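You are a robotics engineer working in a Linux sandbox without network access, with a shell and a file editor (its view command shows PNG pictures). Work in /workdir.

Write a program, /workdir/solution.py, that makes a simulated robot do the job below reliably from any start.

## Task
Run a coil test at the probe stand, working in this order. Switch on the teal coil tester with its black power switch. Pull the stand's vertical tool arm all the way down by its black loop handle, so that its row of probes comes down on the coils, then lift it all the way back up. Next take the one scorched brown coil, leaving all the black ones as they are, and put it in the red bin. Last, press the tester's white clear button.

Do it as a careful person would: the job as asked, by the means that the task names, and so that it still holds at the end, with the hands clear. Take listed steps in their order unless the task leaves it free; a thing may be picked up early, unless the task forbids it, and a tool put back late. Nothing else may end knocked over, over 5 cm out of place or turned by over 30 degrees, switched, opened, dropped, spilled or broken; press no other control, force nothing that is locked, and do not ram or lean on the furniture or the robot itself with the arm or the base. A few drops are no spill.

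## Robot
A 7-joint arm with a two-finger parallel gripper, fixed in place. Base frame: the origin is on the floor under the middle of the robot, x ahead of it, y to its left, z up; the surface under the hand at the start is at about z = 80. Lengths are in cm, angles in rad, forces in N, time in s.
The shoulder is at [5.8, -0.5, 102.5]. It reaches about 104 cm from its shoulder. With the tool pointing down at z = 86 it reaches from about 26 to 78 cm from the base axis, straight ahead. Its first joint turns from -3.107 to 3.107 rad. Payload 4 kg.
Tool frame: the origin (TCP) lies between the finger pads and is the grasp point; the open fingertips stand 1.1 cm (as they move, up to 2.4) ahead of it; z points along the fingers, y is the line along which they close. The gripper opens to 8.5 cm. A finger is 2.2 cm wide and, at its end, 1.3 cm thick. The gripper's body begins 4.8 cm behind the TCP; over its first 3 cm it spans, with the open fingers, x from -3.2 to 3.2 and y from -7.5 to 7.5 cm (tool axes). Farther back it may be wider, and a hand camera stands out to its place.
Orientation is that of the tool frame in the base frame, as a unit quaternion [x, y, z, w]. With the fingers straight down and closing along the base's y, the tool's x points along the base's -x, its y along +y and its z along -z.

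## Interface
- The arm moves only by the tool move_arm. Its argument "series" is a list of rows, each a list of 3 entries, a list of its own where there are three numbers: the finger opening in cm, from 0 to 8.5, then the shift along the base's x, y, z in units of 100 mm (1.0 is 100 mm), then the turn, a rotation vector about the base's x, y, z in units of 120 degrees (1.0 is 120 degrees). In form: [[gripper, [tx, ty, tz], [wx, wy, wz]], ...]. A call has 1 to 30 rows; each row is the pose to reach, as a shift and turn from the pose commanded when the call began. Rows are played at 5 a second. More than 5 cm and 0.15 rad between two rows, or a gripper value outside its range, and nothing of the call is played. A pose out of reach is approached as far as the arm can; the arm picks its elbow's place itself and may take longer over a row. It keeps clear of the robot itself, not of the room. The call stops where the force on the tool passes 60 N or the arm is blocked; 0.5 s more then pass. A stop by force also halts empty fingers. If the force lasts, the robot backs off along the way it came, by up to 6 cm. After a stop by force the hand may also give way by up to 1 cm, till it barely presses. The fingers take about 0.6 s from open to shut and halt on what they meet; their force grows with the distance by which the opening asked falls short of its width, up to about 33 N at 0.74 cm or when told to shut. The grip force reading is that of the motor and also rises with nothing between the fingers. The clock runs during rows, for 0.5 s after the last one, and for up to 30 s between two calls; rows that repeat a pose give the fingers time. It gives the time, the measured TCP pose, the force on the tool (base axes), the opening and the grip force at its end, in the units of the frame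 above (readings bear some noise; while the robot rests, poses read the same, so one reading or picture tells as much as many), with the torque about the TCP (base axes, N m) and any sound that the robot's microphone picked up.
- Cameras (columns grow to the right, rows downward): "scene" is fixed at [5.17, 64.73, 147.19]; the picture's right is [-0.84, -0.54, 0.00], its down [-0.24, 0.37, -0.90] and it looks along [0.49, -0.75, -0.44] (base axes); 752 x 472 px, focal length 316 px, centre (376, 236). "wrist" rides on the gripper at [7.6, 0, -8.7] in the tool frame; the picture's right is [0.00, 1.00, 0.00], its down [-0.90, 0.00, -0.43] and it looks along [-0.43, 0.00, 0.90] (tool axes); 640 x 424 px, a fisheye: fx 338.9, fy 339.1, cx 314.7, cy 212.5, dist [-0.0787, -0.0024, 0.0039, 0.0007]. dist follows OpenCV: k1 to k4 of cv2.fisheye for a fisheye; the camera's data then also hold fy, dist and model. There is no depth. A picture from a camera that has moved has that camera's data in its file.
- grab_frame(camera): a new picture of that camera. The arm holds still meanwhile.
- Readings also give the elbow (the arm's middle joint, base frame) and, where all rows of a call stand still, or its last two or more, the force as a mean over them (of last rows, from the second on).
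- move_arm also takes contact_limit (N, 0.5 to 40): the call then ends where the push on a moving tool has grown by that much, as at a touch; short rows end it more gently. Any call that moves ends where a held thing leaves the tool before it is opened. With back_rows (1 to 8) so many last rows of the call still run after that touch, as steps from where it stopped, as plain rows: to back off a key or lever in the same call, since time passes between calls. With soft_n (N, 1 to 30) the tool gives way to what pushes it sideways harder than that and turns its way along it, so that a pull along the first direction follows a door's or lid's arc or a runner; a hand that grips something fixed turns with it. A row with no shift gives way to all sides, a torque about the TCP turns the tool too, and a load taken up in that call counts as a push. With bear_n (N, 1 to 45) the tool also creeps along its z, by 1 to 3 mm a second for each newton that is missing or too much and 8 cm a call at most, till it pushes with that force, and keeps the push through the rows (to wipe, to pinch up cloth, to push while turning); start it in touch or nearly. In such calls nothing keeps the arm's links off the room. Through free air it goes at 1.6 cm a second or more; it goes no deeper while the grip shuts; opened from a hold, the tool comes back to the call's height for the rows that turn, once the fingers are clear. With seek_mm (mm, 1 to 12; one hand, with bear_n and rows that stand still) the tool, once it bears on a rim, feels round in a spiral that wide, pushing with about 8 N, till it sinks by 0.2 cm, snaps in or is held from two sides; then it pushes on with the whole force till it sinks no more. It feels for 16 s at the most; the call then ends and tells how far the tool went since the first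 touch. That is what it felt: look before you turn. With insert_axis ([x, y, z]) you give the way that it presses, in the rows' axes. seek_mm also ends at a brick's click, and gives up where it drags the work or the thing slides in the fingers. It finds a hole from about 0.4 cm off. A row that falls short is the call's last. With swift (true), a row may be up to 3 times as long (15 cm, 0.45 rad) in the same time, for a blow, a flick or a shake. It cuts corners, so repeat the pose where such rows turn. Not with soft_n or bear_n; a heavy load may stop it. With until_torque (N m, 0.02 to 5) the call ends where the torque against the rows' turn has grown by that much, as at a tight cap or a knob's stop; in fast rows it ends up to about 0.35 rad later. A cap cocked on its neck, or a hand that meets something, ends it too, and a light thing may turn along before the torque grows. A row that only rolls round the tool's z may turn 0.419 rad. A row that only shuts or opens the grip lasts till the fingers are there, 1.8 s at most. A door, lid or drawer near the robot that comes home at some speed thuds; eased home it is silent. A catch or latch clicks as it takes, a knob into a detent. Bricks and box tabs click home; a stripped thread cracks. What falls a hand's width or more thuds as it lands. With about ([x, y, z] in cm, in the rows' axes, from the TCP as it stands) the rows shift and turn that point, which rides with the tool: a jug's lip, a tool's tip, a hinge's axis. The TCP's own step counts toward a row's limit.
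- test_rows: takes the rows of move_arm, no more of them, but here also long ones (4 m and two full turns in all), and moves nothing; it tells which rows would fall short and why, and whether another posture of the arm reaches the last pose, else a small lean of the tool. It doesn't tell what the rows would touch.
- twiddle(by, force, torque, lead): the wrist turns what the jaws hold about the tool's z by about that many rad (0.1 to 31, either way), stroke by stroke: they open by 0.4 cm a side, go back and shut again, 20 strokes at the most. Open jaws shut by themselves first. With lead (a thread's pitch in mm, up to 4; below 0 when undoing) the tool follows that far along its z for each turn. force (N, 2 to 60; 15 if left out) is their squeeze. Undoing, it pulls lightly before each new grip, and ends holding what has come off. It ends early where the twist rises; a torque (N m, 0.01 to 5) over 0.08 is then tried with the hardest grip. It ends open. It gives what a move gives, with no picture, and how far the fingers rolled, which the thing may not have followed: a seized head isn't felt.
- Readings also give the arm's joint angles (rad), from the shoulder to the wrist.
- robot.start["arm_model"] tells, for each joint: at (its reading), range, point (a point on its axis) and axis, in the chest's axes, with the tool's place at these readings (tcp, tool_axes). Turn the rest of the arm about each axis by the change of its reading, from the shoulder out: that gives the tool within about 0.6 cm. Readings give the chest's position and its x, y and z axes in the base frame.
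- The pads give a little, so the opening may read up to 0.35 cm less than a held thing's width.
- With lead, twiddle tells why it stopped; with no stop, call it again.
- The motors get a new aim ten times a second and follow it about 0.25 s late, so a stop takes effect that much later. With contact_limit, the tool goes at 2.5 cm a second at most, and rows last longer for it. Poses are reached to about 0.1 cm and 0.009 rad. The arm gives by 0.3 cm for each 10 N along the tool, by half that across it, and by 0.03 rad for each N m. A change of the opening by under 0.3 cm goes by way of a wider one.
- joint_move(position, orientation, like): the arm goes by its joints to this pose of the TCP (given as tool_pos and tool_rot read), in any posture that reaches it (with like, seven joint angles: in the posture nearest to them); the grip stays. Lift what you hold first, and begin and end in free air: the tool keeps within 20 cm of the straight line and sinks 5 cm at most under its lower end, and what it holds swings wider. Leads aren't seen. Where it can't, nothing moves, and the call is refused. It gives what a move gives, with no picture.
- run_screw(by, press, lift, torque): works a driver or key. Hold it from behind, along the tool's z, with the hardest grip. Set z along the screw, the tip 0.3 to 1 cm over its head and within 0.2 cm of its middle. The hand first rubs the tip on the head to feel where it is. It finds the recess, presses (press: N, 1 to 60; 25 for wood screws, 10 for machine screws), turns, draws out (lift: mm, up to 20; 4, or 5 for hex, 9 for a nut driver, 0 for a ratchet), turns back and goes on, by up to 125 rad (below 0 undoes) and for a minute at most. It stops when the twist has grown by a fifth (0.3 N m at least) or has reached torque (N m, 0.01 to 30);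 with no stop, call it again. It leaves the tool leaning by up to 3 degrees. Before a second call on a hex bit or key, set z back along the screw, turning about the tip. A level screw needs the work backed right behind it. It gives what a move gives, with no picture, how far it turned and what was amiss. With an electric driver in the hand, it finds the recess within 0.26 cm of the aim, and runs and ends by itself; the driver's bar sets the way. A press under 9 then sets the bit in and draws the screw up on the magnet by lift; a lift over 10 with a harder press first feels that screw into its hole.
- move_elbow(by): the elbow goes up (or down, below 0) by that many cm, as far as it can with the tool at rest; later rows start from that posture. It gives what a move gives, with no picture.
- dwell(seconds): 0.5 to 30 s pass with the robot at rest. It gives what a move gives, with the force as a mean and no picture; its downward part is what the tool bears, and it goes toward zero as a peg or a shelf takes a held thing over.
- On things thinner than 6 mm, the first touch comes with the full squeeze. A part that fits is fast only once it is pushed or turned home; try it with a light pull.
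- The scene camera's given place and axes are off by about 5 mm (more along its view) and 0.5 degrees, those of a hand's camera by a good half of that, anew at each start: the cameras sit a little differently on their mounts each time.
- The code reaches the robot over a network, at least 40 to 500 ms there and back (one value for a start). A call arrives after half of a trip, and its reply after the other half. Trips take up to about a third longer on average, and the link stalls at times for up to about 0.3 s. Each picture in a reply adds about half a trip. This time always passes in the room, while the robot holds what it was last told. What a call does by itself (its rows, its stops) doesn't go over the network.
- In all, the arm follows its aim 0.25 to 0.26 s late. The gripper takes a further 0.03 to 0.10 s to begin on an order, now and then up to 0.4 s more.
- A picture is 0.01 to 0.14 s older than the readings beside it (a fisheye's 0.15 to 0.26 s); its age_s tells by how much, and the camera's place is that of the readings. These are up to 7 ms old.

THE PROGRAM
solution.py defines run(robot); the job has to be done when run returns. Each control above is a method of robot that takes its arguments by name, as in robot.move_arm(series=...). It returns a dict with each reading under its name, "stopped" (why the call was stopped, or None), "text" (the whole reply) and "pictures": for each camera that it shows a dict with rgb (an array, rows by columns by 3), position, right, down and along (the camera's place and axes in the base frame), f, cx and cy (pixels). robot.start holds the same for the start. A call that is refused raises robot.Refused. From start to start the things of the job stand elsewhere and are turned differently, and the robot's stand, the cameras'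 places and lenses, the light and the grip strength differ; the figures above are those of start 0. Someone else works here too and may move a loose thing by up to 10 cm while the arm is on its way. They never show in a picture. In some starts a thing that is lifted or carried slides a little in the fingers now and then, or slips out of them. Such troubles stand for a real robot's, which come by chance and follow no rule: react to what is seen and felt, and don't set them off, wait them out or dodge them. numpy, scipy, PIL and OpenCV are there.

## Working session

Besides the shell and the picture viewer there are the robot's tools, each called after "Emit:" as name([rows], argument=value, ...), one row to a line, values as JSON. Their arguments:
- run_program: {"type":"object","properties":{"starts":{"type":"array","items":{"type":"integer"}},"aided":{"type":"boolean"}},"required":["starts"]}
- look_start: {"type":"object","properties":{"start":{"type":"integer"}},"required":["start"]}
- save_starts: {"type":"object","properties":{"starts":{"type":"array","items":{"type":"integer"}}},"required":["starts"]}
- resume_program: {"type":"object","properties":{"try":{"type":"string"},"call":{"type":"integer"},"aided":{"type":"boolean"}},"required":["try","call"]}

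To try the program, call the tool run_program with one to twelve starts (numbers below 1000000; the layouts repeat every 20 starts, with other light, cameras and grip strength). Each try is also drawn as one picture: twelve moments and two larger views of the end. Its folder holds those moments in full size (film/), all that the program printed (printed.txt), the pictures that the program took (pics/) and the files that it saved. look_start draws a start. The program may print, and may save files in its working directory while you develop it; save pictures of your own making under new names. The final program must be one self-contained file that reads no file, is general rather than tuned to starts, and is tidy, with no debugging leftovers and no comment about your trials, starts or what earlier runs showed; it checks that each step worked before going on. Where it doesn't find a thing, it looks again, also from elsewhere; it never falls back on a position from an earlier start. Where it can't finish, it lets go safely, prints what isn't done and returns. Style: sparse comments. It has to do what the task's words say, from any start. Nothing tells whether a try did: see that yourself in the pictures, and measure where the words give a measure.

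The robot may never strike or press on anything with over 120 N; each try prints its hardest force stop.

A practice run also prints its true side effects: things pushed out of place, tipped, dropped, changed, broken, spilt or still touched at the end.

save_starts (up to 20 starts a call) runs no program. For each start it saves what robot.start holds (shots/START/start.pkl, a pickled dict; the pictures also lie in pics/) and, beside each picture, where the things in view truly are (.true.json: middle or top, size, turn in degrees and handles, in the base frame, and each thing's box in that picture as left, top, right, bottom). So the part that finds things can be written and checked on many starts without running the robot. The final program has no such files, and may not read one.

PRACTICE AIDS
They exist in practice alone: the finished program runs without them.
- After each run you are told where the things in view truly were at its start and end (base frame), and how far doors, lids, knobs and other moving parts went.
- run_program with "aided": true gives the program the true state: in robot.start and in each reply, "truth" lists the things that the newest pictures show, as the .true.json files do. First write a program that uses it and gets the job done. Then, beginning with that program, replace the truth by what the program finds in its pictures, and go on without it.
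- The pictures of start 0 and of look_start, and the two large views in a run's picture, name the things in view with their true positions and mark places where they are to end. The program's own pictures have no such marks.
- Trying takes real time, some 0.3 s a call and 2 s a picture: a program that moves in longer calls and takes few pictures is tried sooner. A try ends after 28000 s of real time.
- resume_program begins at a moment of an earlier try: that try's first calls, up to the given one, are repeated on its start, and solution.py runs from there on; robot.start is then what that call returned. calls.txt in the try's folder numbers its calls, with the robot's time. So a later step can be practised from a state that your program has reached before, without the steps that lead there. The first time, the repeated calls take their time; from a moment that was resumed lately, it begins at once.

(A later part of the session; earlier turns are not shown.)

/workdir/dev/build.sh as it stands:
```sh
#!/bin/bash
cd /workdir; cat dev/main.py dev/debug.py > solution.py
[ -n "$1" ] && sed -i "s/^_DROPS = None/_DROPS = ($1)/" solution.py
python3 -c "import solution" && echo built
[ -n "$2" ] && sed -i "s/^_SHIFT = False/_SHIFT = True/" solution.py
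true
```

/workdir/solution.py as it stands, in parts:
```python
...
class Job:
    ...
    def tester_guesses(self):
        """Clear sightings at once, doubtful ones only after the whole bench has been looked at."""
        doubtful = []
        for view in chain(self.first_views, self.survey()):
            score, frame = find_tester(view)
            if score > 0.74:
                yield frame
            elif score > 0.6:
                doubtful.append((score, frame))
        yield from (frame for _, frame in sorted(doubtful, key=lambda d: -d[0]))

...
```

Emit:
run_program(starts=[31010,32111,33212,34313,35414,36515,37616,38717,39818,40919])

```text
start 31010: the program ran to its end; ended at 150 s after 88 calls; force stops 0; side effects: none; picture: runs/023_start31010/film.png
truly, at the start (base frame, cm): tester power switch middle [51.4, -42.2, 88.1], turned to 0.0 degrees (shut 0.0, open 90.0); vertical tool arm middle [31.8, -71.2, 119.8], slid to 0.0 (shut 0.0, open 11.4); coil part middle [26.8, -76.2, 94.2], turned -135.0 degrees; reject bin middle [8.3, -58.9, 82.5], turned 131.0 degrees; tester clear button middle [45.1, -48.6, 87.1], slid to -0.0 (shut 0.0, open 0.4)
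truly, at the end (base frame, cm): tester power switch middle [51.4, -42.2, 88.1], turned to 90.0 degrees (shut 0.0, open 90.0); vertical tool arm middle [31.8, -71.2, 119.8], slid to 0.0 (shut 0.0, open 11.4); coil part middle [8.2, -60.2, 81.1], turned -166.0 degrees; reject bin middle [8.3, -58.9, 82.5], turned 131.0 degrees; tester clear button middle [45.1, -48.6, 87.1], slid to -0.0 (shut 0.0, open 0.4); third test probe middle [37.2, -66.6, 108.0], slid to -0.0 (shut 0.0, open 0.6); fourth test probe middle [35.9, -67.9, 108.0], slid to -0.0 (shut 0.0, open 0.6); fifth test probe middle [32.9, -70.9, 108.0], slid to -0.0 (shut 0.0, open 0.6); sixth test probe middle [31.6, -72.3, 108.0], slid to -0.0 (shut 0.0, open 0.6)
truly, parts that move: tester power switch turns from 0 (shut) to 90 (open) degrees: 0 at the start, 0 to 90 on the way, 90 at the end; vertical tool arm slides from 0 (shut) to 114 (open) mm: 0 at the start, 0 to 114 on the way, 0 at the end; tester clear button slides from 0 (shut) to 4 (open) mm: -0 at the start, -0 to 4 on the way, -0 at the end; first test probe slides from 0 (shut) to 6 (open) mm: -0 at the start, -0 to -0 on the way, -0 at the end; second test probe slides from 0 (shut) to 6 (open) mm: -0 at the start, -0 to 3 on the way, -0 at the end; third test probe slides from 0 (shut) to 6 (open) mm: -0 at the start, -0 to 3.7 on the way, -0 at the end; fourth test probe slides from 0 (shut) to 6 (open) mm: -0 at the start, -0 to 3.9 on the way, -0 at the end; fifth test probe slides from 0 (shut) to 6 (open) mm: -0 at the start, -0 to 3.8 on the way, -0 at the end
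The coil test is done.

start 32111: the program ran to its end; ended at 189 s after 93 calls; force stops 0; side effects: none; picture: runs/023_start32111/film.png
truly, at the start (base frame, cm): tester power switch middle [66.2, 6.5, 88.1], turned to 0.0 degrees (shut 0.0, open 90.0); vertical tool arm middle [72.8, -27.9, 119.8], slid to 0.0 (shut 0.0, open 11.4); coil part middle [72.8, -34.9, 94.2], turned -90.0 degrees; reject bin middle [36.6, -64.1, 82.5], turned -152.0 degrees; tester clear button middle [66.2, -2.5, 87.1], slid to -0.0 (shut 0.0, open 0.4)
truly, at the end (base frame, cm): tester power switch middle [66.2, 6.5, 88.1], turned to 90.0 degrees (shut 0.0, open 90.0); vertical tool arm middle [72.8, -27.9, 119.8], slid to 0.0 (shut 0.0, open 11.4); coil part middle [37.9, -65.2, 81.1], turned -130.0 degrees; reject bin middle [36.6, -64.1, 82.5], turned -152.0 degrees; tester clear button middle [66.2, -2.5, 87.1], slid to -0.0 (shut 0.0, open 0.4); third test probe middle [73.4, -20.8, 108.0], slid to -0.0 (shut 0.0, open 0.6); fourth test probe middle [73.4, -22.7, 108.0], slid to -0.0 (shut 0.0, open 0.6); fifth test probe middle [73.4, -26.9, 108.0], slid to -0.0 (shut 0.0, open 0.6); sixth test probe middle [73.4, -28.8, 108.0], slid to -0.0 (shut 0.0, open 0.6)
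truly, parts that move: tester power switch turns from 0 (shut) to 90 (open) degrees: 0 at the start, 0 to 90 on the way, 90 at the end; vertical tool arm slides from 0 (shut) to 114 (open) mm: 0 at the start, 0 to 114 on the way, 0 at the end; tester clear button slides from 0 (shut) to 4 (open) mm: -0 at the start, -0 to 4 on the way, -0 at the end; infeed speed switch turns from 0 (shut) to 90 (open) degrees: 0 at the start, 0 to 0 on the way, 0 at the end; second test probe slides from 0 (shut) to 6 (open) mm: -0 at the start, -0 to 3 on the way, -0 at the end; third test probe slides from 0 (shut) to 6 (open) mm: -0 at the start, -0 to 3.7 on the way, -0 at the end; fourth test probe slides from 0 (shut) to 6 (open) mm: -0 at the start, -0 to 3.9 on the way, -0 at the end; fifth test probe slides from 0 (shut) to 6 (open) mm: -0 at the start, -0 to 3.8 on the way, -0 at the end
The coil test is done.

start 33212: the program ran to its end; ended at 176 s after 91 calls; force stops 0; side effects: none; picture: runs/023_start33212/film.png
truly, at the start (base frame, cm): tester power switch middle [47.9, -38.7, 88.1], turned to 0.0 degrees (shut 0.0, open 90.0); vertical tool arm middle [28.2, -67.7, 119.8], slid to 0.0 (shut 0.0, open 11.4); coil part middle [23.2, -72.6, 94.2], turned -135.0 degrees; reject bin middle [8.9, -40.6, 82.5], turned -144.0 degrees; tester clear button middle [41.5, -45.0, 87.1], slid to -0.0 (shut 0.0, open 0.4)
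truly, at the end (base frame, cm): tester power switch middle [47.9, -38.7, 88.1], turned to 90.0 degrees (shut 0.0, open 90.0); vertical tool arm middle [28.2, -67.7, 119.8], slid to 0.0 (shut 0.0, open 11.4); coil part middle [9.1, -41.7, 81.1], turned -163.0 degrees; reject bin middle [8.9, -40.6, 82.5], turned -144.0 degrees; tester clear button middle [41.5, -45.0, 87.1], slid to -0.0 (shut 0.0, open 0.4); second test probe middle [36.6, -60.1, 108.0], slid to -0.0 (shut 0.0, open 0.6); third test probe middle [33.7, -63.0, 108.0], slid to -0.0 (shut 0.0, open 0.6); fourth test probe middle [32.3, -64.4, 108.0], slid to -0.0 (shut 0.0, open 0.6); fifth test probe middle [29.4, -67.4, 108.0], slid to -0.0 (shut 0.0, open 0.6); sixth test probe middle [28.0, -68.7, 108.0], slid to -0.0 (shut 0.0, open 0.6); coil part middle [36.6, -60.1, 94.1], turned -135.0 degrees; seventh test probe middle [25.1, -71.7, 108.0], slid to -0.0 (shut 0.0, open 0.6)
truly, parts that move: tester power switch turns from 0 (shut) to 90 (open) degrees: 0 at the start, 0 to 90 on the way, 90 at the end; vertical tool arm slides from 0 (shut) to 114 (open) mm: 0 at the start, 0 to 114 on the way, 0 at the end; tester clear button slides from 0 (shut) to 4 (open) mm: -0 at the start, -0 to 4 on the way, -0 at the end; first test probe slides from 0 (shut) to 6 (open) mm: -0 at the start, -0 to -0 on the way, -0 at the end; second test probe slides from 0 (shut) to 6 (open) mm: -0 at the start, -0 to 3 on the way, -0 at the end; third test probe slides from 0 (shut) to 6 (open) mm: -0 at the start, -0 to 3.7 on the way, -0 at the end; fourth test probe slides from 0 (shut) to 6 (open) mm: -0 at the start, -0 to 3.9 on the way, -0 at the end; fifth test probe slides from 0 (shut) to 6 (open)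 mm: -0 at the start, -0 to 3.8 on the way, -0 at the end
The coil test is done.

start 34313: the program ran to its end; ended at 153 s after 91 calls; force stops 0; side effects: none; picture: runs/023_start34313/film.png
truly, at the start (base frame, cm): tester power switch middle [62.0, -38.7, 88.1], turned to 0.0 degrees (shut 0.0, open 90.0); vertical tool arm middle [42.4, -67.7, 119.8], slid to 0.0 (shut 0.0, open 11.4); coil part middle [37.4, -72.6, 94.2], turned -135.0 degrees; reject bin middle [29.7, -45.8, 82.5], turned -67.0 degrees; tester clear button middle [55.7, -45.0, 87.1], slid to -0.0 (shut 0.0, open 0.4)
truly, at the end (base frame, cm): tester power switch middle [62.0, -38.7, 88.1], turned to 90.0 degrees (shut 0.0, open 90.0); vertical tool arm middle [42.4, -67.7, 119.8], slid to 0.0 (shut 0.0, open 11.4); coil part middle [30.2, -45.7, 81.1], turned -127.0 degrees; reject bin middle [29.7, -45.8, 82.5], turned -67.0 degrees; tester clear button middle [55.7, -45.0, 87.1], slid to -0.0 (shut 0.0, open 0.4); fifth test probe middle [43.5, -67.3, 108.0], slid to -0.0 (shut 0.0, open 0.6)
truly, parts that move: tester power switch turns from 0 (shut) to 90 (open) degrees: 0 at the start, 0 to 90 on the way, 90 at the end; vertical tool arm slides from 0 (shut) to 114 (open) mm: 0 at the start, 0 to 114 on the way, 0 at the end; tester clear button slides from 0 (shut) to 4 (open) mm: -0 at the start, -0 to 4 on the way, -0 at the end; sixth test probe slides from 0 (shut) to 6 (open) mm: -0 at the start, -0 to 3.8 on the way, -0 at the end; infeed speed switch turns from 0 (shut) to 90 (open) degrees: 0 at the start, 0 to 0 on the way, 0 at the end; first test probe slides from 0 (shut) to 6 (open) mm: -0 at the start, -0 to -0 on the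 way, -0 at the end; second test probe slides from 0 (shut) to 6 (open) mm: -0 at the start, -0 to 3 on the way, -0 at the end; third test probe slides from 0 (shut) to 6 (open) mm: -0 at the start, -0 to 3.7 on the way, -0 at the end
The coil test is done.

start 35414: the program ran to its end; ended at 164 s after 90 calls; force stops 0; side effects: none; picture: runs/023_start35414/film.png
truly, at the start (base frame, cm): tester power switch middle [71.2, 11.5, 88.1], turned to 0.0 degrees (shut 0.0, open 90.0); vertical tool arm middle [77.8, -22.9, 119.8], slid to 0.0 (shut 0.0, open 11.4); coil part middle [77.8, -29.9, 94.2], turned -90.0 degrees; reject bin middle [47.6, 8.8, 82.5], turned -57.0 degrees; tester clear button middle [71.2, 2.5, 87.1], slid to -0.0 (shut 0.0, open 0.4)
truly, at the end (base frame, cm): tester power switch middle [71.2, 11.5, 88.1], turned to 90.0 degrees (shut 0.0, open 90.0); vertical tool arm middle [77.8, -22.9, 119.8], slid to 0.0 (shut 0.0, open 11.4); coil part middle [48.2, 8.2, 81.1], turned -69.0 degrees; reject bin middle [47.6, 8.8, 82.5], turned -57.0 degrees; tester clear button middle [71.2, 2.5, 87.1], slid to -0.0 (shut 0.0, open 0.4); fourth test probe middle [78.4, -17.7, 108.0], slid to -0.0 (shut 0.0, open 0.6); fifth test probe middle [78.4, -21.9, 108.0], slid to -0.0 (shut 0.0, open 0.6); sixth test probe middle [78.4, -23.8, 108.0], slid to -0.0 (shut 0.0, open 0.6)
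truly, parts that move: tester power switch turns from 0 (shut) to 90 (open) degrees: 0 at the start, 0 to 90 on the way, 90 at the end; vertical tool arm slides from 0 (shut) to 114 (open) mm: 0 at the start, 0 to 114 on the way, 0 at the end; tester clear button slides from 0 (shut) to 4 (open) mm: -0 at the start, -0 to 4 on the way, -0 at the end; second test probe slides from 0 (shut) to 6 (open) mm: -0 at the start, -0 to 3 on the way, -0 at the end; third test probe slides from 0 (shut) to 6 (open) mm: -0 at the start, -0 to 3.7 on the way, -0 at the end; fourth test probe slides from 0 (shut) to 6 (open) mm: -0 at the start, -0 to 3.9 on the way, -0 at the end; fifth test probe slides from 0 (shut) to 6 (open) mm: -0 at the start, -0 to 3.8 on the way, -0 at the end; infeed speed switch turns from 0 (shut) to 90 (open) degrees: 0 at the start, 0 to 0 on the way, 0 at the end
The coil test is done.

start 36515: the program ran to its end; ended at 173 s after 89 calls; force stops 0; side effects: none; picture: runs/023_start36515/film.png
truly, at the start (base frame, cm): tester power switch middle [71.2, 11.5, 88.1], turned to 0.0 degrees (shut 0.0, open 90.0); vertical tool arm middle [77.8, -22.9, 119.8], slid to 0.0 (shut 0.0, open 11.4); coil part middle [77.8, -29.9, 94.2], turned -90.0 degrees; reject bin middle [44.5, -7.4, 82.5], turned 161.0 degrees; tester clear button middle [71.2, 2.5, 87.1], slid to -0.0 (shut 0.0, open 0.4)
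truly, at the end (base frame, cm): tester power switch middle [71.2, 11.5, 88.1], turned to 90.0 degrees (shut 0.0, open 90.0); vertical tool arm middle [77.8, -22.9, 119.8], slid to 0.0 (shut 0.0, open 11.4); coil part middle [44.3, -6.1, 81.1], turned -67.0 degrees; reject bin middle [44.5, -7.4, 82.5], turned 161.0 degrees; tester clear button middle [71.2, 2.5, 87.1], slid to -0.0 (shut 0.0, open 0.4); fifth test probe middle [78.4, -21.9, 108.0], slid to -0.0 (shut 0.0, open 0.6); sixth test probe middle [78.4, -23.8, 108.0], slid to -0.0 (shut 0.0, open 0.6)
truly, parts that move: tester power switch turns from 0 (shut) to 90 (open) degrees: 0 at the start, 0 to 90 on the way, 90 at the end; vertical tool arm slides from 0 (shut) to 114 (open) mm: 0 at the start, 0 to 114 on the way, 0 at the end; tester clear button slides from 0 (shut) to 4 (open) mm: -0 at the start, -0 to 4 on the way, -0 at the end; second test probe slides from 0 (shut) to 6 (open) mm: -0 at the start, -0 to 3 on the way, -0 at the end; third test probe slides from 0 (shut) to 6 (open) mm: -0 at the start, -0 to 3.7 on the way, -0 at the end; fourth test probe slides from 0 (shut) to 6 (open) mm: -0 at the start, -0 to 3.9 on the way, -0 at the end; infeed speed switch turns from 0 (shut) to 90 (open) degrees: 0 at the start, 0 to 0 on the way, 0 at the end; infeed stop button slides from 0 (shut) to 4 (open) mm: -0 at the start, -0 to -0 on the way, -0 at the end
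The coil test is done.

start 37616: the program ran to its end; ended at 153 s after 89 calls; force stops 0; side effects: none; picture: runs/023_start37616/film.png
truly, at the start (base frame, cm): tester power switch middle [62.0, -38.7, 88.1], turned to 0.0 degrees (shut 0.0, open 90.0); vertical tool arm middle [42.4, -67.7, 119.8], slid to 0.0 (shut 0.0, open 11.4); coil part middle [37.4, -72.6, 94.2], turned -135.0 degrees; reject bin middle [13.1, -42.9, 82.5], turned 166.0 degrees; tester clear button middle [55.7, -45.0, 87.1], slid to -0.0 (shut 0.0, open 0.4)
truly, at the end (base frame, cm): tester power switch middle [62.0, -38.7, 88.1], turned to 90.0 degrees (shut 0.0, open 90.0); vertical tool arm middle [42.4, -67.7, 119.8], slid to 0.0 (shut 0.0, open 11.4); coil part middle [13.7, -44.1, 81.1], turned -149.0 degrees; reject bin middle [13.1, -42.9, 82.5], turned 166.0 degrees; tester clear button middle [55.7, -45.0, 87.1], slid to -0.0 (shut 0.0, open 0.4); fifth test probe middle [43.5, -67.3, 108.0], slid to -0.0 (shut 0.0, open 0.6)
truly, parts that move: tester power switch turns from 0 (shut) to 90 (open) degrees: 0 at the start, 0 to 90 on the way, 90 at the end; vertical tool arm slides from 0 (shut) to 114 (open) mm: 0 at the start, 0 to 114 on the way, 0 at the end; tester clear button slides from 0 (shut) to 4 (open) mm: -0 at the start, -0 to 4 on the way, -0 at the end; second test probe slides from 0 (shut) to 6 (open) mm: -0 at the start, -0 to 3 on the way, -0 at the end; third test probe slides from 0 (shut) to 6 (open) mm: -0 at the start, -0 to 3.7 on the way, -0 at the end; fourth test probe slides from 0 (shut) to 6 (open) mm: -0 at the start, -0 to 3.9 on the way, -0 at the end; infeed speed switch turns from 0 (shut)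 to 90 (open) degrees: 0 at the start, 0 to 0 on the way, 0 at the end; infeed stop button slides from 0 (shut) to 4 (open) mm: -0 at the start, -0 to -0 on the way, -0 at the end
The coil test is done.

start 38717: the program ran to its end; ended at 164 s after 89 calls; force stops 0; side effects: none; picture: runs/023_start38717/film.png
truly, at the start (base frame, cm): tester power switch middle [54.9, -38.7, 88.1], turned to 0.0 degrees (shut 0.0, open 90.0); vertical tool arm middle [35.3, -67.7, 119.8], slid to 0.0 (shut 0.0, open 11.4); coil part middle [30.3, -72.6, 94.2], turned -135.0 degrees; reject bin middle [4.5, -54.4, 82.5], turned 103.0 degrees; tester clear button middle [48.6, -45.0, 87.1], slid to -0.0 (shut 0.0, open 0.4); first test probe middle [45.1, -58.7, 108.0], slid to -0.0 (shut 0.0, open 0.6); second test probe middle [43.7, -60.1, 108.0], slid to -0.0 (shut 0.0, open 0.6); third test probe middle [40.8, -63.0, 108.0], slid to -0.0 (shut 0.0, open 0.6); fourth test probe middle [39.4, -64.4, 108.0], slid to -0.0 (shut 0.0, open 0.6)
truly, at the end (base frame, cm): tester power switch middle [54.9, -38.7, 88.1], turned to 90.0 degrees (shut 0.0, open 90.0); vertical tool arm middle [35.3, -67.7, 119.8], slid to -0.0 (shut 0.0, open 11.4); coil part middle [4.5, -54.0, 81.1], turned -175.0 degrees; reject bin middle [4.5, -54.4, 82.5], turned 103.0 degrees; tester clear button middle [48.6, -45.0, 87.1], slid to -0.0 (shut 0.0, open 0.4); third test probe middle [40.8, -63.0, 108.0], slid to -0.0 (shut 0.0, open 0.6); fourth test probe middle [39.4, -64.4, 108.0], slid to -0.0 (shut 0.0, open 0.6); fifth test probe middle [36.5, -67.3, 108.0], slid to -0.0 (shut 0.0, open 0.6); sixth test probe middle [35.1, -68.7, 108.0], slid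 to -0.0 (shut 0.0, open 0.6)
truly, parts that move: tester power switch turns from 0 (shut) to 90 (open) degrees: 0 at the start, 0 to 90 on the way, 90 at the end; vertical tool arm slides from 0 (shut) to 114 (open) mm: 0 at the start, 0 to 114 on the way, -0 at the end; tester clear button slides from 0 (shut) to 4 (open) mm: -0 at the start, -0 to 4 on the way, -0 at the end; first test probe slides from 0 (shut) to 6 (open) mm: -0 at the start, -0 to -0 on the way, -0 at the end; second test probe slides from 0 (shut) to 6 (open) mm: -0 at the start, -0 to 3 on the way, -0 at the end; third test probe slides from 0 (shut) to 6 (open) mm: -0 at the start, -0 to 3.7 on the way, -0 at the end; fourth test probe slides from 0 (shut) to 6 (open) mm: -0 at the start, -0 to 3.9 on the way, -0 at the end; fifth test probe slides from 0 (shut) to 6 (open) mm: -0 at the start, -0 to 3.8 on the way, -0 at the end
The coil test is done.

start 39818: the program ran to its end; ended at 163 s after 91 calls; force stops 0; side effects: none; picture: runs/023_start39818/film.png
truly, at the start (base frame, cm): tester power switch middle [62.0, -24.5, 88.1], turned to 0.0 degrees (shut 0.0, open 90.0); vertical tool arm middle [42.4, -53.5, 119.8], slid to 0.0 (shut 0.0, open 11.4); coil part middle [37.4, -58.5, 94.2], turned -135.0 degrees; reject bin middle [2.1, -58.8, 82.5], turned -89.0 degrees; tester clear button middle [55.7, -30.9, 87.1], slid to -0.0 (shut 0.0, open 0.4); tenth test probe middle [33.5, -63.2, 108.0], slid to -0.0 (shut 0.0, open 0.6)
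truly, at the end (base frame, cm): tester power switch middle [62.0, -24.5, 88.1], turned to 90.0 degrees (shut 0.0, open 90.0); vertical tool arm middle [42.4, -53.5, 119.8], slid to -0.0 (shut 0.0, open 11.4); coil part middle [1.4, -59.3, 81.1], turned 178.0 degrees; reject bin middle [2.1, -58.8, 82.5], turned -89.0 degrees; tester clear button middle [55.7, -30.9, 87.1], slid to -0.0 (shut 0.0, open 0.4); first test probe middle [52.2, -44.6, 108.0], slid to -0.0 (shut 0.0, open 0.6); second test probe middle [50.8, -46.0, 108.0], slid to -0.0 (shut 0.0, open 0.6); third test probe middle [47.8, -48.9, 108.0], slid to -0.0 (shut 0.0, open 0.6); fourth test probe middle [46.5, -50.3, 108.0], slid to -0.0 (shut 0.0, open 0.6); fifth test probe middle [43.5, -53.2, 108.0], slid to -0.0 (shut 0.0, open 0.6); sixth test probe middle [42.2, -54.6, 108.0], slid to -0.0 (shut 0.0, open 0.6); seventh test probe middle [39.2, -57.5, 108.0], slid to -0.0 (shut 0.0, open 0.6); eighth test probe middle [37.8, -58.9, 108.0], slid to -0.0 (shut 0.0, open 0.6); coil part middle [50.8, -45.9, 94.1], turned -135.0 degrees; coil part middle [46.4, -50.3, 94.1], turned -135.0 degrees; ninth test probe middle [34.9, -61.8, 108.0], slid to -0.0 (shut 0.0, open 0.6)
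truly, parts that move: tester power switch turns from 0 (shut) to 90 (open) degrees: 0 at the start, 0 to 90 on the way, 90 at the end; vertical tool arm slides from 0 (shut) to 114 (open) mm: 0 at the start, 0 to 114 on the way, -0 at the end; tester clear button slides from 0 (shut) to 4 (open) mm: -0 at the start, -0 to 4 on the way, -0 at the end; tenth test probe slides from 0 (shut) to 6 (open) mm: -0 at the start, -0 to -0 on the way, -0 at the end; first test probe slides from 0 (shut) to 6 (open) mm: -0 at the start, -0 to -0 on the way, -0 at the end; second test probe slides from 0 (shut) to 6 (open) mm: -0 at the start, -0 to 3 on the way, -0 at the end; third test probe slides from 0 (shut) to 6 (open) mm: -0 at the start, -0 to 3.7 on the way, -0 at the end; infeed speed switch turns from 0 (shut) to 90 (open) degrees: 0 at the start, 0 to 0 on the way, 0 at the end
The coil test is done.

start 40919: the program ran to its end; ended at 151 s after 89 calls; force stops 0; side effects: none; picture: runs/023_start40919/film.png
truly, at the start (base frame, cm): tester power switch middle [66.2, 11.5, 88.1], turned to 0.0 degrees (shut 0.0, open 90.0); vertical tool arm middle [72.8, -22.9, 119.8], slid to 0.0 (shut 0.0, open 11.4); coil part middle [72.8, -29.9, 94.2], turned -90.0 degrees; reject bin middle [51.4, -60.2, 82.5], turned -27.0 degrees; tester clear button middle [66.2, 2.5, 87.1], slid to -0.0 (shut 0.0, open 0.4)
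truly, at the end (base frame, cm): tester power switch middle [66.2, 11.5, 88.1], turned to 90.0 degrees (shut 0.0, open 90.0); vertical tool arm middle [72.8, -22.9, 119.8], slid to -0.0 (shut 0.0, open 11.4); coil part middle [50.9, -61.2, 81.1], turned -141.0 degrees; reject bin middle [51.4, -60.2, 82.5], turned -27.0 degrees; tester clear button middle [66.2, 2.5, 87.1], slid to -0.0 (shut 0.0, open 0.4); third test probe middle [73.4, -15.8, 108.0], slid to -0.0 (shut 0.0, open 0.6); fourth test probe middle [73.4, -17.7, 108.0], slid to -0.0 (shut 0.0, open 0.6); fifth test probe middle [73.4, -21.9, 108.0], slid to -0.0 (shut 0.0, open 0.6); sixth test probe middle [73.4, -23.8, 108.0], slid to -0.0 (shut 0.0, open 0.6); seventh test probe middle [73.4, -28.0, 108.0], slid to -0.0 (shut 0.0, open 0.6)
truly, parts that move: tester power switch turns from 0 (shut) to 90 (open) degrees: 0 at the start, 0 to 90 on the way, 90 at the end; vertical tool arm slides from 0 (shut) to 114 (open) mm: 0 at the start, 0 to 114 on the way, -0 at the end; tester clear button slides from 0 (shut) to 4 (open) mm: -0 at the start, -0 to 4 on the way, -0 at the end; first test probe slides from 0 (shut) to 6 (open) mm: -0 at the start, -0 to -0 on the way, -0 at the end; second test probe slides from 0 (shut) to 6 (open) mm: -0 at the start, -0 to 3 on the way, -0 at the end; third test probe slides from 0 (shut) to 6 (open) mm: -0 at the start, -0 to 3.7 on the way, -0 at the end; fourth test probe slides from 0 (shut) to 6 (open) mm: -0 at the start, -0 to 3.9 on the way, -0 at the end; infeed speed switch turns from 0 (shut) to 90 (open) degrees: 0 at the start, 0 to 0 on the way, 0 at the end
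The coil test is done.
```

```bash
cd /workdir && for d in runs/022_* runs/023_*; do echo -n "$(basename $d): pics $(ls $d/pics | grep -c png) "; awk '{c[$4]++} END{for(k in c) printf "%s=%d ",k,c[k]; print ""}' $d/calls.txt; done
```

```text
022_start20000: pics 24 joint_move=3 grab_frame=22 move_arm=63 
022_start21101: pics 24 joint_move=2 grab_frame=22 move_arm=67 
022_start22202: pics 24 joint_move=2 grab_frame=22 move_arm=66 
022_start23303: pics 24 joint_move=3 grab_frame=22 move_arm=66 
022_start24404: pics 24 joint_move=2 grab_frame=22 move_arm=65 
022_start25505: pics 24 joint_move=3 grab_frame=22 move_arm=64 
022_start26606: pics 24 joint_move=2 grab_frame=22 move_arm=65 
022_start27707: pics 24 joint_move=2 grab_frame=22 move_arm=65 
022_start28808: pics 24 joint_move=2 grab_frame=22 move_arm=66 
022_start29909: pics 24 joint_move=2 grab_frame=22 move_arm=65 
023_start31010: pics 24 joint_move=2 grab_frame=22 move_arm=64 
023_start32111: pics 25 joint_move=3 grab_frame=23 move_arm=67 
023_start33212: pics 25 joint_move=2 grab_frame=23 move_arm=66 
023_start34313: pics 24 joint_move=2 grab_frame=22 move_arm=67 
023_start35414: pics 24 joint_move=2 grab_frame=22 move_arm=66 
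023_start36515: pics 24 joint_move=2 grab_frame=22 move_arm=65 
023_start37616: pics 24 joint_move=2 grab_frame=22 move_arm=65 
023_start38717: pics 24 joint_move=2 grab_frame=22 move_arm=65 
023_start39818: pics 24 joint_move=3 grab_frame=22 move_arm=66 
023_start40919: pics 24 joint_move=3 grab_frame=22 move_arm=64 
```

View /workdir/runs/023_start32111/film.png

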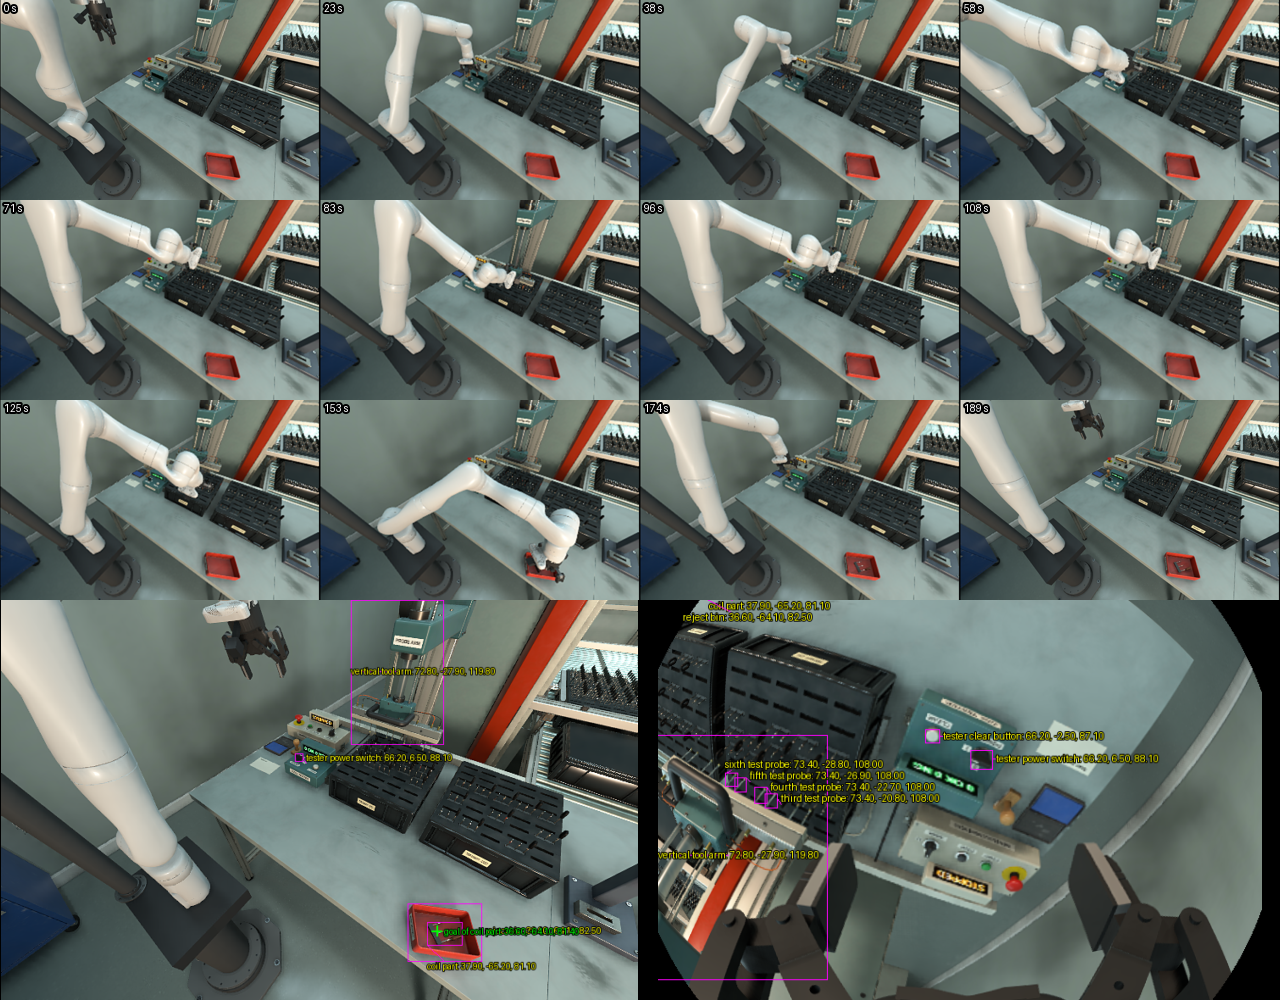

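```bash
cd /workdir && bash dev/build.sh 8,30 && sed -i 's/if score > 0.74:/if score > 0.99:/' solution.py && grep -n "^_DROPS\|score > 0.99" solution.py
```

```text
built
648:            if score > 0.99:
1083:_DROPS = (8,30)
```

Emit:
run_program(starts=[708,709,702,714,706,719], aided=true)

```text
start 708: the program ran to its end; ended at 180 s after 111 calls; force stops 0; side effects: none; picture: runs/024_start708/film.png
truly, at the start (base frame, cm): tester power switch middle [54.9, -38.7, 88.1], turned to 0.0 degrees (shut 0.0, open 90.0); vertical tool arm middle [35.3, -67.7, 119.8], slid to 0.0 (shut 0.0, open 11.4); coil part middle [30.3, -72.6, 94.2], turned -135.0 degrees; reject bin middle [12.9, -58.6, 82.5], turned 16.0 degrees; tester clear button middle [48.6, -45.0, 87.1], slid to -0.0 (shut 0.0, open 0.4); first test probe middle [45.1, -58.7, 108.0], slid to -0.0 (shut 0.0, open 0.6)
truly, at the end (base frame, cm): tester power switch middle [54.9, -38.7, 88.1], turned to 90.0 degrees (shut 0.0, open 90.0); vertical tool arm middle [35.3, -67.7, 119.8], slid to 0.0 (shut 0.0, open 11.4); coil part middle [14.1, -60.9, 81.1], turned -73.0 degrees; reject bin middle [12.9, -58.6, 82.5], turned 16.0 degrees; tester clear button middle [48.6, -45.0, 87.1], slid to -0.0 (shut 0.0, open 0.4); second test probe middle [43.7, -60.1, 108.0], slid to -0.0 (shut 0.0, open 0.6); third test probe middle [40.8, -63.0, 108.0], slid to -0.0 (shut 0.0, open 0.6); fourth test probe middle [39.4, -64.4, 108.0], slid to -0.0 (shut 0.0, open 0.6); fifth test probe middle [36.5, -67.4, 108.0], slid to -0.0 (shut 0.0, open 0.6); sixth test probe middle [35.1, -68.7, 108.0], slid to -0.0 (shut 0.0, open 0.6)
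truly, parts that move: tester power switch turns from 0 (shut) to 90 (open) degrees: 0 at the start, 0 to 90 on the way, 90 at the end; vertical tool arm slides from 0 (shut) to 114 (open) mm: 0 at the start, 0 to 114 on the way, 0 at the end; tester clear button slides from 0 (shut) to 4 (open) mm: -0 at the start, -0 to 4 on the way, -0 at the end; first test probe slides from 0 (shut) to 6 (open) mm: -0 at the start, -0 to -0 on the way, -0 at the end; second test probe slides from 0 (shut) to 6 (open) mm: -0 at the start, -0 to 3 on the way, -0 at the end; third test probe slides from 0 (shut) to 6 (open) mm: -0 at the start, -0 to 3.7 on the way, -0 at the end; fourth test probe slides from 0 (shut) to 6 (open) mm: -0 at the start, -0 to 3.9 on the way, -0 at the end; fifth test probe slides from 0 (shut) to 6 (open) mm: -0 at the start, -0 to 3.8 on the way, -0 at the end
TEST DROP after row 13
93 [15.11, -59.83, 101.93] test drop
The coil test is done.

start 709: the program ran to its end; ended at 203 s after 105 calls; force stops 0; side effects: none; picture: runs/024_start709/film.png
truly, at the start (base frame, cm): tester power switch middle [62.0, -38.7, 88.1], turned to 0.0 degrees (shut 0.0, open 90.0); vertical tool arm middle [42.4, -67.7, 119.8], slid to 0.0 (shut 0.0, open 11.4); coil part middle [37.4, -72.6, 94.2], turned -135.0 degrees; reject bin middle [16.6, -62.8, 82.5], turned -64.0 degrees; tester clear button middle [55.7, -45.0, 87.1], slid to -0.0 (shut 0.0, open 0.4)
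truly, at the end (base frame, cm): tester power switch middle [62.0, -38.7, 88.1], turned to 90.0 degrees (shut 0.0, open 90.0); vertical tool arm middle [42.4, -67.7, 119.8], slid to 0.0 (shut 0.0, open 11.4); coil part middle [16.7, -64.5, 81.1], turned -59.0 degrees; reject bin middle [16.5, -62.8, 82.5], turned -64.0 degrees; tester clear button middle [55.7, -45.0, 87.1], slid to -0.0 (shut 0.0, open 0.4); fifth test probe middle [43.5, -67.3, 108.0], slid to -0.0 (shut 0.0, open 0.6)
truly, parts that move: tester power switch turns from 0 (shut) to 90 (open) degrees: 0 at the start, 0 to 90 on the way, 90 at the end; vertical tool arm slides from 0 (shut) to 114 (open) mm: 0 at the start, 0 to 114 on the way, 0 at the end; tester clear button slides from 0 (shut) to 4 (open) mm: -0 at the start, -0 to 4 on the way, -0 at the end; second test probe slides from 0 (shut) to 6 (open) mm: -0 at the start, -0 to 3 on the way, -0 at the end; third test probe slides from 0 (shut) to 6 (open) mm: -0 at the start, -0 to 3.7 on the way, -0 at the end; fourth test probe slides from 0 (shut) to 6 (open) mm: -0 at the start, -0 to 3.9 on the way, -0 at the end; fifth test probe slides from 0 (shut) to 6 (open) mm: -0 at the start, -0 to 3.8 on the way, -0 at the end; sixth test probe slides from 0 (shut) to 6 (open) mm: -0 at the start, -0 to 3.8 on the way, -0 at the end
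TEST DROP after row 19
88 [18.24, -60.56, 101.74] test drop
The coil test is done.

start 702: the program ran to its end; ended at 265 s after 125 calls; force stops 0; side effects: none; picture: runs/024_start702/film.png
truly, at the start (base frame, cm): tester power switch middle [58.5, -42.2, 88.1], turned to 0.0 degrees (shut 0.0, open 90.0); vertical tool arm middle [38.9, -71.2, 119.8], slid to 0.0 (shut 0.0, open 11.4); coil part middle [33.9, -76.2, 94.2], turned -135.0 degrees; reject bin middle [17.3, -62.2, 82.5], turned 48.0 degrees; tester clear button middle [52.1, -48.6, 87.1], slid to -0.0 (shut 0.0, open 0.4)
truly, at the end (base frame, cm): tester power switch middle [58.5, -42.2, 88.1], turned to 90.0 degrees (shut 0.0, open 90.0); vertical tool arm middle [38.9, -71.2, 119.8], slid to 0.0 (shut 0.0, open 11.4); coil part middle [20.0, -61.2, 81.1], turned -128.0 degrees; reject bin middle [17.7, -61.8, 82.5], turned 51.0 degrees; tester clear button middle [52.1, -48.6, 87.1], slid to -0.0 (shut 0.0, open 0.4)
truly, parts that move: tester power switch turns from 0 (shut) to 90 (open) degrees: 0 at the start, 0 to 90 on the way, 90 at the end; vertical tool arm slides from 0 (shut) to 114 (open) mm: 0 at the start, 0 to 114 on the way, 0 at the end; tester clear button slides from 0 (shut) to 4 (open) mm: -0 at the start, -0 to 4 on the way, -0 at the end; third test probe slides from 0 (shut) to 6 (open) mm: -0 at the start, -0 to 3.7 on the way, -0 at the end; second test probe slides from 0 (shut) to 6 (open) mm: -0 at the start, -0 to 3 on the way, -0 at the end; fourth test probe slides from 0 (shut) to 6 (open) mm: -0 at the start, -0 to 3.9 on the way, -0 at the end; first test probe slides from 0 (shut) to 6 (open) mm: -0 at the start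, -0 to -0 on the way, -0 at the end; infeed speed switch turns from 0 (shut) to 90 (open) degrees: 0 at the start, 0 to 0 on the way, 0 at the end
TEST DROP after row 29
86 [16.15, -64.13, 96.11] test drop
The coil test is done.

start 714: the program ran to its end; ended at 229 s after 124 calls; force stops 0; side effects: none; picture: runs/024_start714/film.png
truly, at the start (base frame, cm): tester power switch middle [71.2, 11.5, 88.1], turned to 0.0 degrees (shut 0.0, open 90.0); vertical tool arm middle [77.8, -22.9, 119.8], slid to 0.0 (shut 0.0, open 11.4); coil part middle [77.8, -29.9, 94.2], turned -90.0 degrees; reject bin middle [47.6, 8.8, 82.5], turned -57.0 degrees; tester clear button middle [71.2, 2.5, 87.1], slid to -0.0 (shut 0.0, open 0.4)
truly, at the end (base frame, cm): tester power switch middle [71.2, 11.5, 88.1], turned to 90.0 degrees (shut 0.0, open 90.0); vertical tool arm middle [77.8, -22.9, 119.8], slid to -0.0 (shut 0.0, open 11.4); coil part middle [47.9, 9.5, 81.1], turned 126.0 degrees; reject bin middle [47.6, 8.8, 82.5], turned -57.0 degrees; tester clear button middle [71.2, 2.5, 87.1], slid to -0.0 (shut 0.0, open 0.4); third test probe middle [78.4, -15.8, 108.0], slid to -0.0 (shut 0.0, open 0.6); fourth test probe middle [78.4, -17.7, 108.0], slid to -0.0 (shut 0.0, open 0.6); fifth test probe middle [78.4, -21.9, 108.0], slid to -0.0 (shut 0.0, open 0.6); sixth test probe middle [78.4, -23.8, 108.0], slid to -0.0 (shut 0.0, open 0.6)
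truly, parts that move: tester power switch turns from 0 (shut) to 90 (open) degrees: 0 at the start, 0 to 90 on the way, 90 at the end; vertical tool arm slides from 0 (shut) to 114 (open) mm: 0 at the start, 0 to 114 on the way, -0 at the end; tester clear button slides from 0 (shut) to 4 (open) mm: -0 at the start, -0 to 4 on the way, -0 at the end; first test probe slides from 0 (shut) to 6 (open) mm: -0 at the start, -0 to -0 on the way, -0 at the end; second test probe slides from 0 (shut) to 6 (open) mm: -0 at the start, -0 to 3 on the way, -0 at the end; fifth test probe slides from 0 (shut) to 6 (open) mm: -0 at the start, -0 to 3.8 on the way, -0 at the end; sixth test probe slides from 0 (shut) to 6 (open) mm: -0 at the start, -0 to 3.8 on the way, -0 at the end; seventh test probe slides from 0 (shut) to 6 (open) mm: -0 at the start, -0 to -0 on the way, -0 at the end
TEST DROP after row 13
83 [60.12, -32.0, 101.86] test drop
95 [57.81, -31.62, 81.86] stopped in row 10: the force on the tool changed by as much as was asked; the commanded pose now lies on the r
The coil test is done.

start 706: the program ran to its end; ended at 250 s after 129 calls; force stops 0; side effects: none; picture: runs/024_start706/film.png
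truly, at the start (base frame, cm): tester power switch middle [51.4, -42.2, 88.1], turned to 0.0 degrees (shut 0.0, open 90.0); vertical tool arm middle [31.8, -71.2, 119.8], slid to 0.0 (shut 0.0, open 11.4); coil part middle [26.8, -76.2, 94.2], turned -135.0 degrees; reject bin middle [25.8, -45.0, 82.5], turned 2.0 degrees; tester clear button middle [45.1, -48.6, 87.1], slid to -0.0 (shut 0.0, open 0.4)
truly, at the end (base frame, cm): tester power switch middle [51.4, -42.2, 88.1], turned to 90.0 degrees (shut 0.0, open 90.0); vertical tool arm middle [31.8, -71.2, 119.8], slid to 0.0 (shut 0.0, open 11.4); coil part middle [25.8, -46.6, 82.5], turned 93.0 degrees; reject bin middle [25.9, -45.1, 82.5], turned 2.0 degrees; tester clear button middle [45.1, -48.6, 87.1], slid to -0.0 (shut 0.0, open 0.4); third test probe middle [37.2, -66.6, 108.0], slid to -0.0 (shut 0.0, open 0.6); fourth test probe middle [35.9, -67.9, 108.0], slid to -0.0 (shut 0.0, open 0.6); fifth test probe middle [32.9, -70.9, 108.0], slid to -0.0 (shut 0.0, open 0.6); sixth test probe middle [31.6, -72.3, 108.0], slid to -0.0 (shut 0.0, open 0.6)
truly, parts that move: tester power switch turns from 0 (shut) to 90 (open) degrees: 0 at the start, 0 to 90 on the way, 90 at the end; vertical tool arm slides from 0 (shut) to 114 (open) mm: 0 at the start, 0 to 114 on the way, 0 at the end; tester clear button slides from 0 (shut) to 4 (open) mm: -0 at the start, -0 to 4 on the way, -0 at the end; first test probe slides from 0 (shut) to 6 (open) mm: -0 at the start, -0 to -0 on the way, -0 at the end; second test probe slides from 0 (shut) to 6 (open) mm: -0 at the start, -0 to 3 on the way, -0 at the end; third test probe slides from 0 (shut) to 6 (open) mm: -0 at the start, -0 to 3.7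 on the way, -0 at the end; fourth test probe slides from 0 (shut) to 6 (open) mm: -0 at the start, -0 to 3.9 on the way, -0 at the end; infeed speed switch turns from 0 (shut) to 90 (open) degrees: 0 at the start, 0 to 0 on the way, 0 at the end
TEST DROP after row 16
83 [9.73, -61.96, 101.93] test drop
108 [25.7, -45.03, 86.67] stopped in row 9: the force on the tool changed by as much as was asked; the commanded pose now lies on the ro
The coil test is done.

start 719: the program ran to its end; ended at 255 s after 128 calls; force stops 0; side effects: none; picture: runs/024_start719/film.png
truly, at the start (base frame, cm): tester power switch middle [66.2, 11.5, 88.1], turned to 0.0 degrees (shut 0.0, open 90.0); vertical tool arm middle [72.8, -22.9, 119.8], slid to 0.0 (shut 0.0, open 11.4); coil part middle [72.8, -29.9, 94.2], turned -90.0 degrees; reject bin middle [51.4, -60.2, 82.5], turned -27.0 degrees; tester clear button middle [66.2, 2.5, 87.1], slid to -0.0 (shut 0.0, open 0.4)
truly, at the end (base frame, cm): tester power switch middle [66.2, 11.5, 88.1], turned to 90.0 degrees (shut 0.0, open 90.0); vertical tool arm middle [72.8, -22.9, 119.8], slid to 0.0 (shut 0.0, open 11.4); coil part middle [51.4, -57.8, 81.1], turned -25.0 degrees; reject bin middle [51.4, -60.2, 82.5], turned -27.0 degrees; tester clear button middle [66.2, 2.5, 87.1], slid to -0.0 (shut 0.0, open 0.4); second test probe middle [73.4, -11.6, 108.0], slid to -0.0 (shut 0.0, open 0.6); fourth test probe middle [73.4, -17.7, 108.0], slid to -0.0 (shut 0.0, open 0.6); fifth test probe middle [73.4, -21.9, 108.0], slid to -0.0 (shut 0.0, open 0.6); sixth test probe middle [73.4, -23.8, 108.0], slid to -0.0 (shut 0.0, open 0.6); seventh test probe middle [73.4, -28.0,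 108.0], slid to -0.0 (shut 0.0, open 0.6); coil part middle [73.4, -11.6, 94.1], turned -90.0 degrees
truly, parts that move: tester power switch turns from 0 (shut) to 90 (open) degrees: 0 at the start, 0 to 90 on the way, 90 at the end; vertical tool arm slides from 0 (shut) to 114 (open) mm: 0 at the start, 0 to 114 on the way, 0 at the end; tester clear button slides from 0 (shut) to 4 (open) mm: -0 at the start, -0 to 4 on the way, -0 at the end; fifth test probe slides from 0 (shut) to 6 (open) mm: -0 at the start, -0 to 3.8 on the way, -0 at the end; sixth test probe slides from 0 (shut) to 6 (open) mm: -0 at the start, -0 to 3.8 on the way, -0 at the end; seventh test probe slides from 0 (shut) to 6 (open) mm: -0 at the start, -0 to -0 on the way, -0 at the end; eighth test probe slides from 0 (shut) to 6 (open) mm: -0 at the start, -0 to -0 on the way, -0 at the end; ninth test probe slides from 0 (shut) to 6 (open) mm: -0 at the start, -0 to 3.8 on the way, -0 at the end
TEST DROP after row 24
89 [48.59, -53.7, 101.18] test drop
The coil test is done.
```

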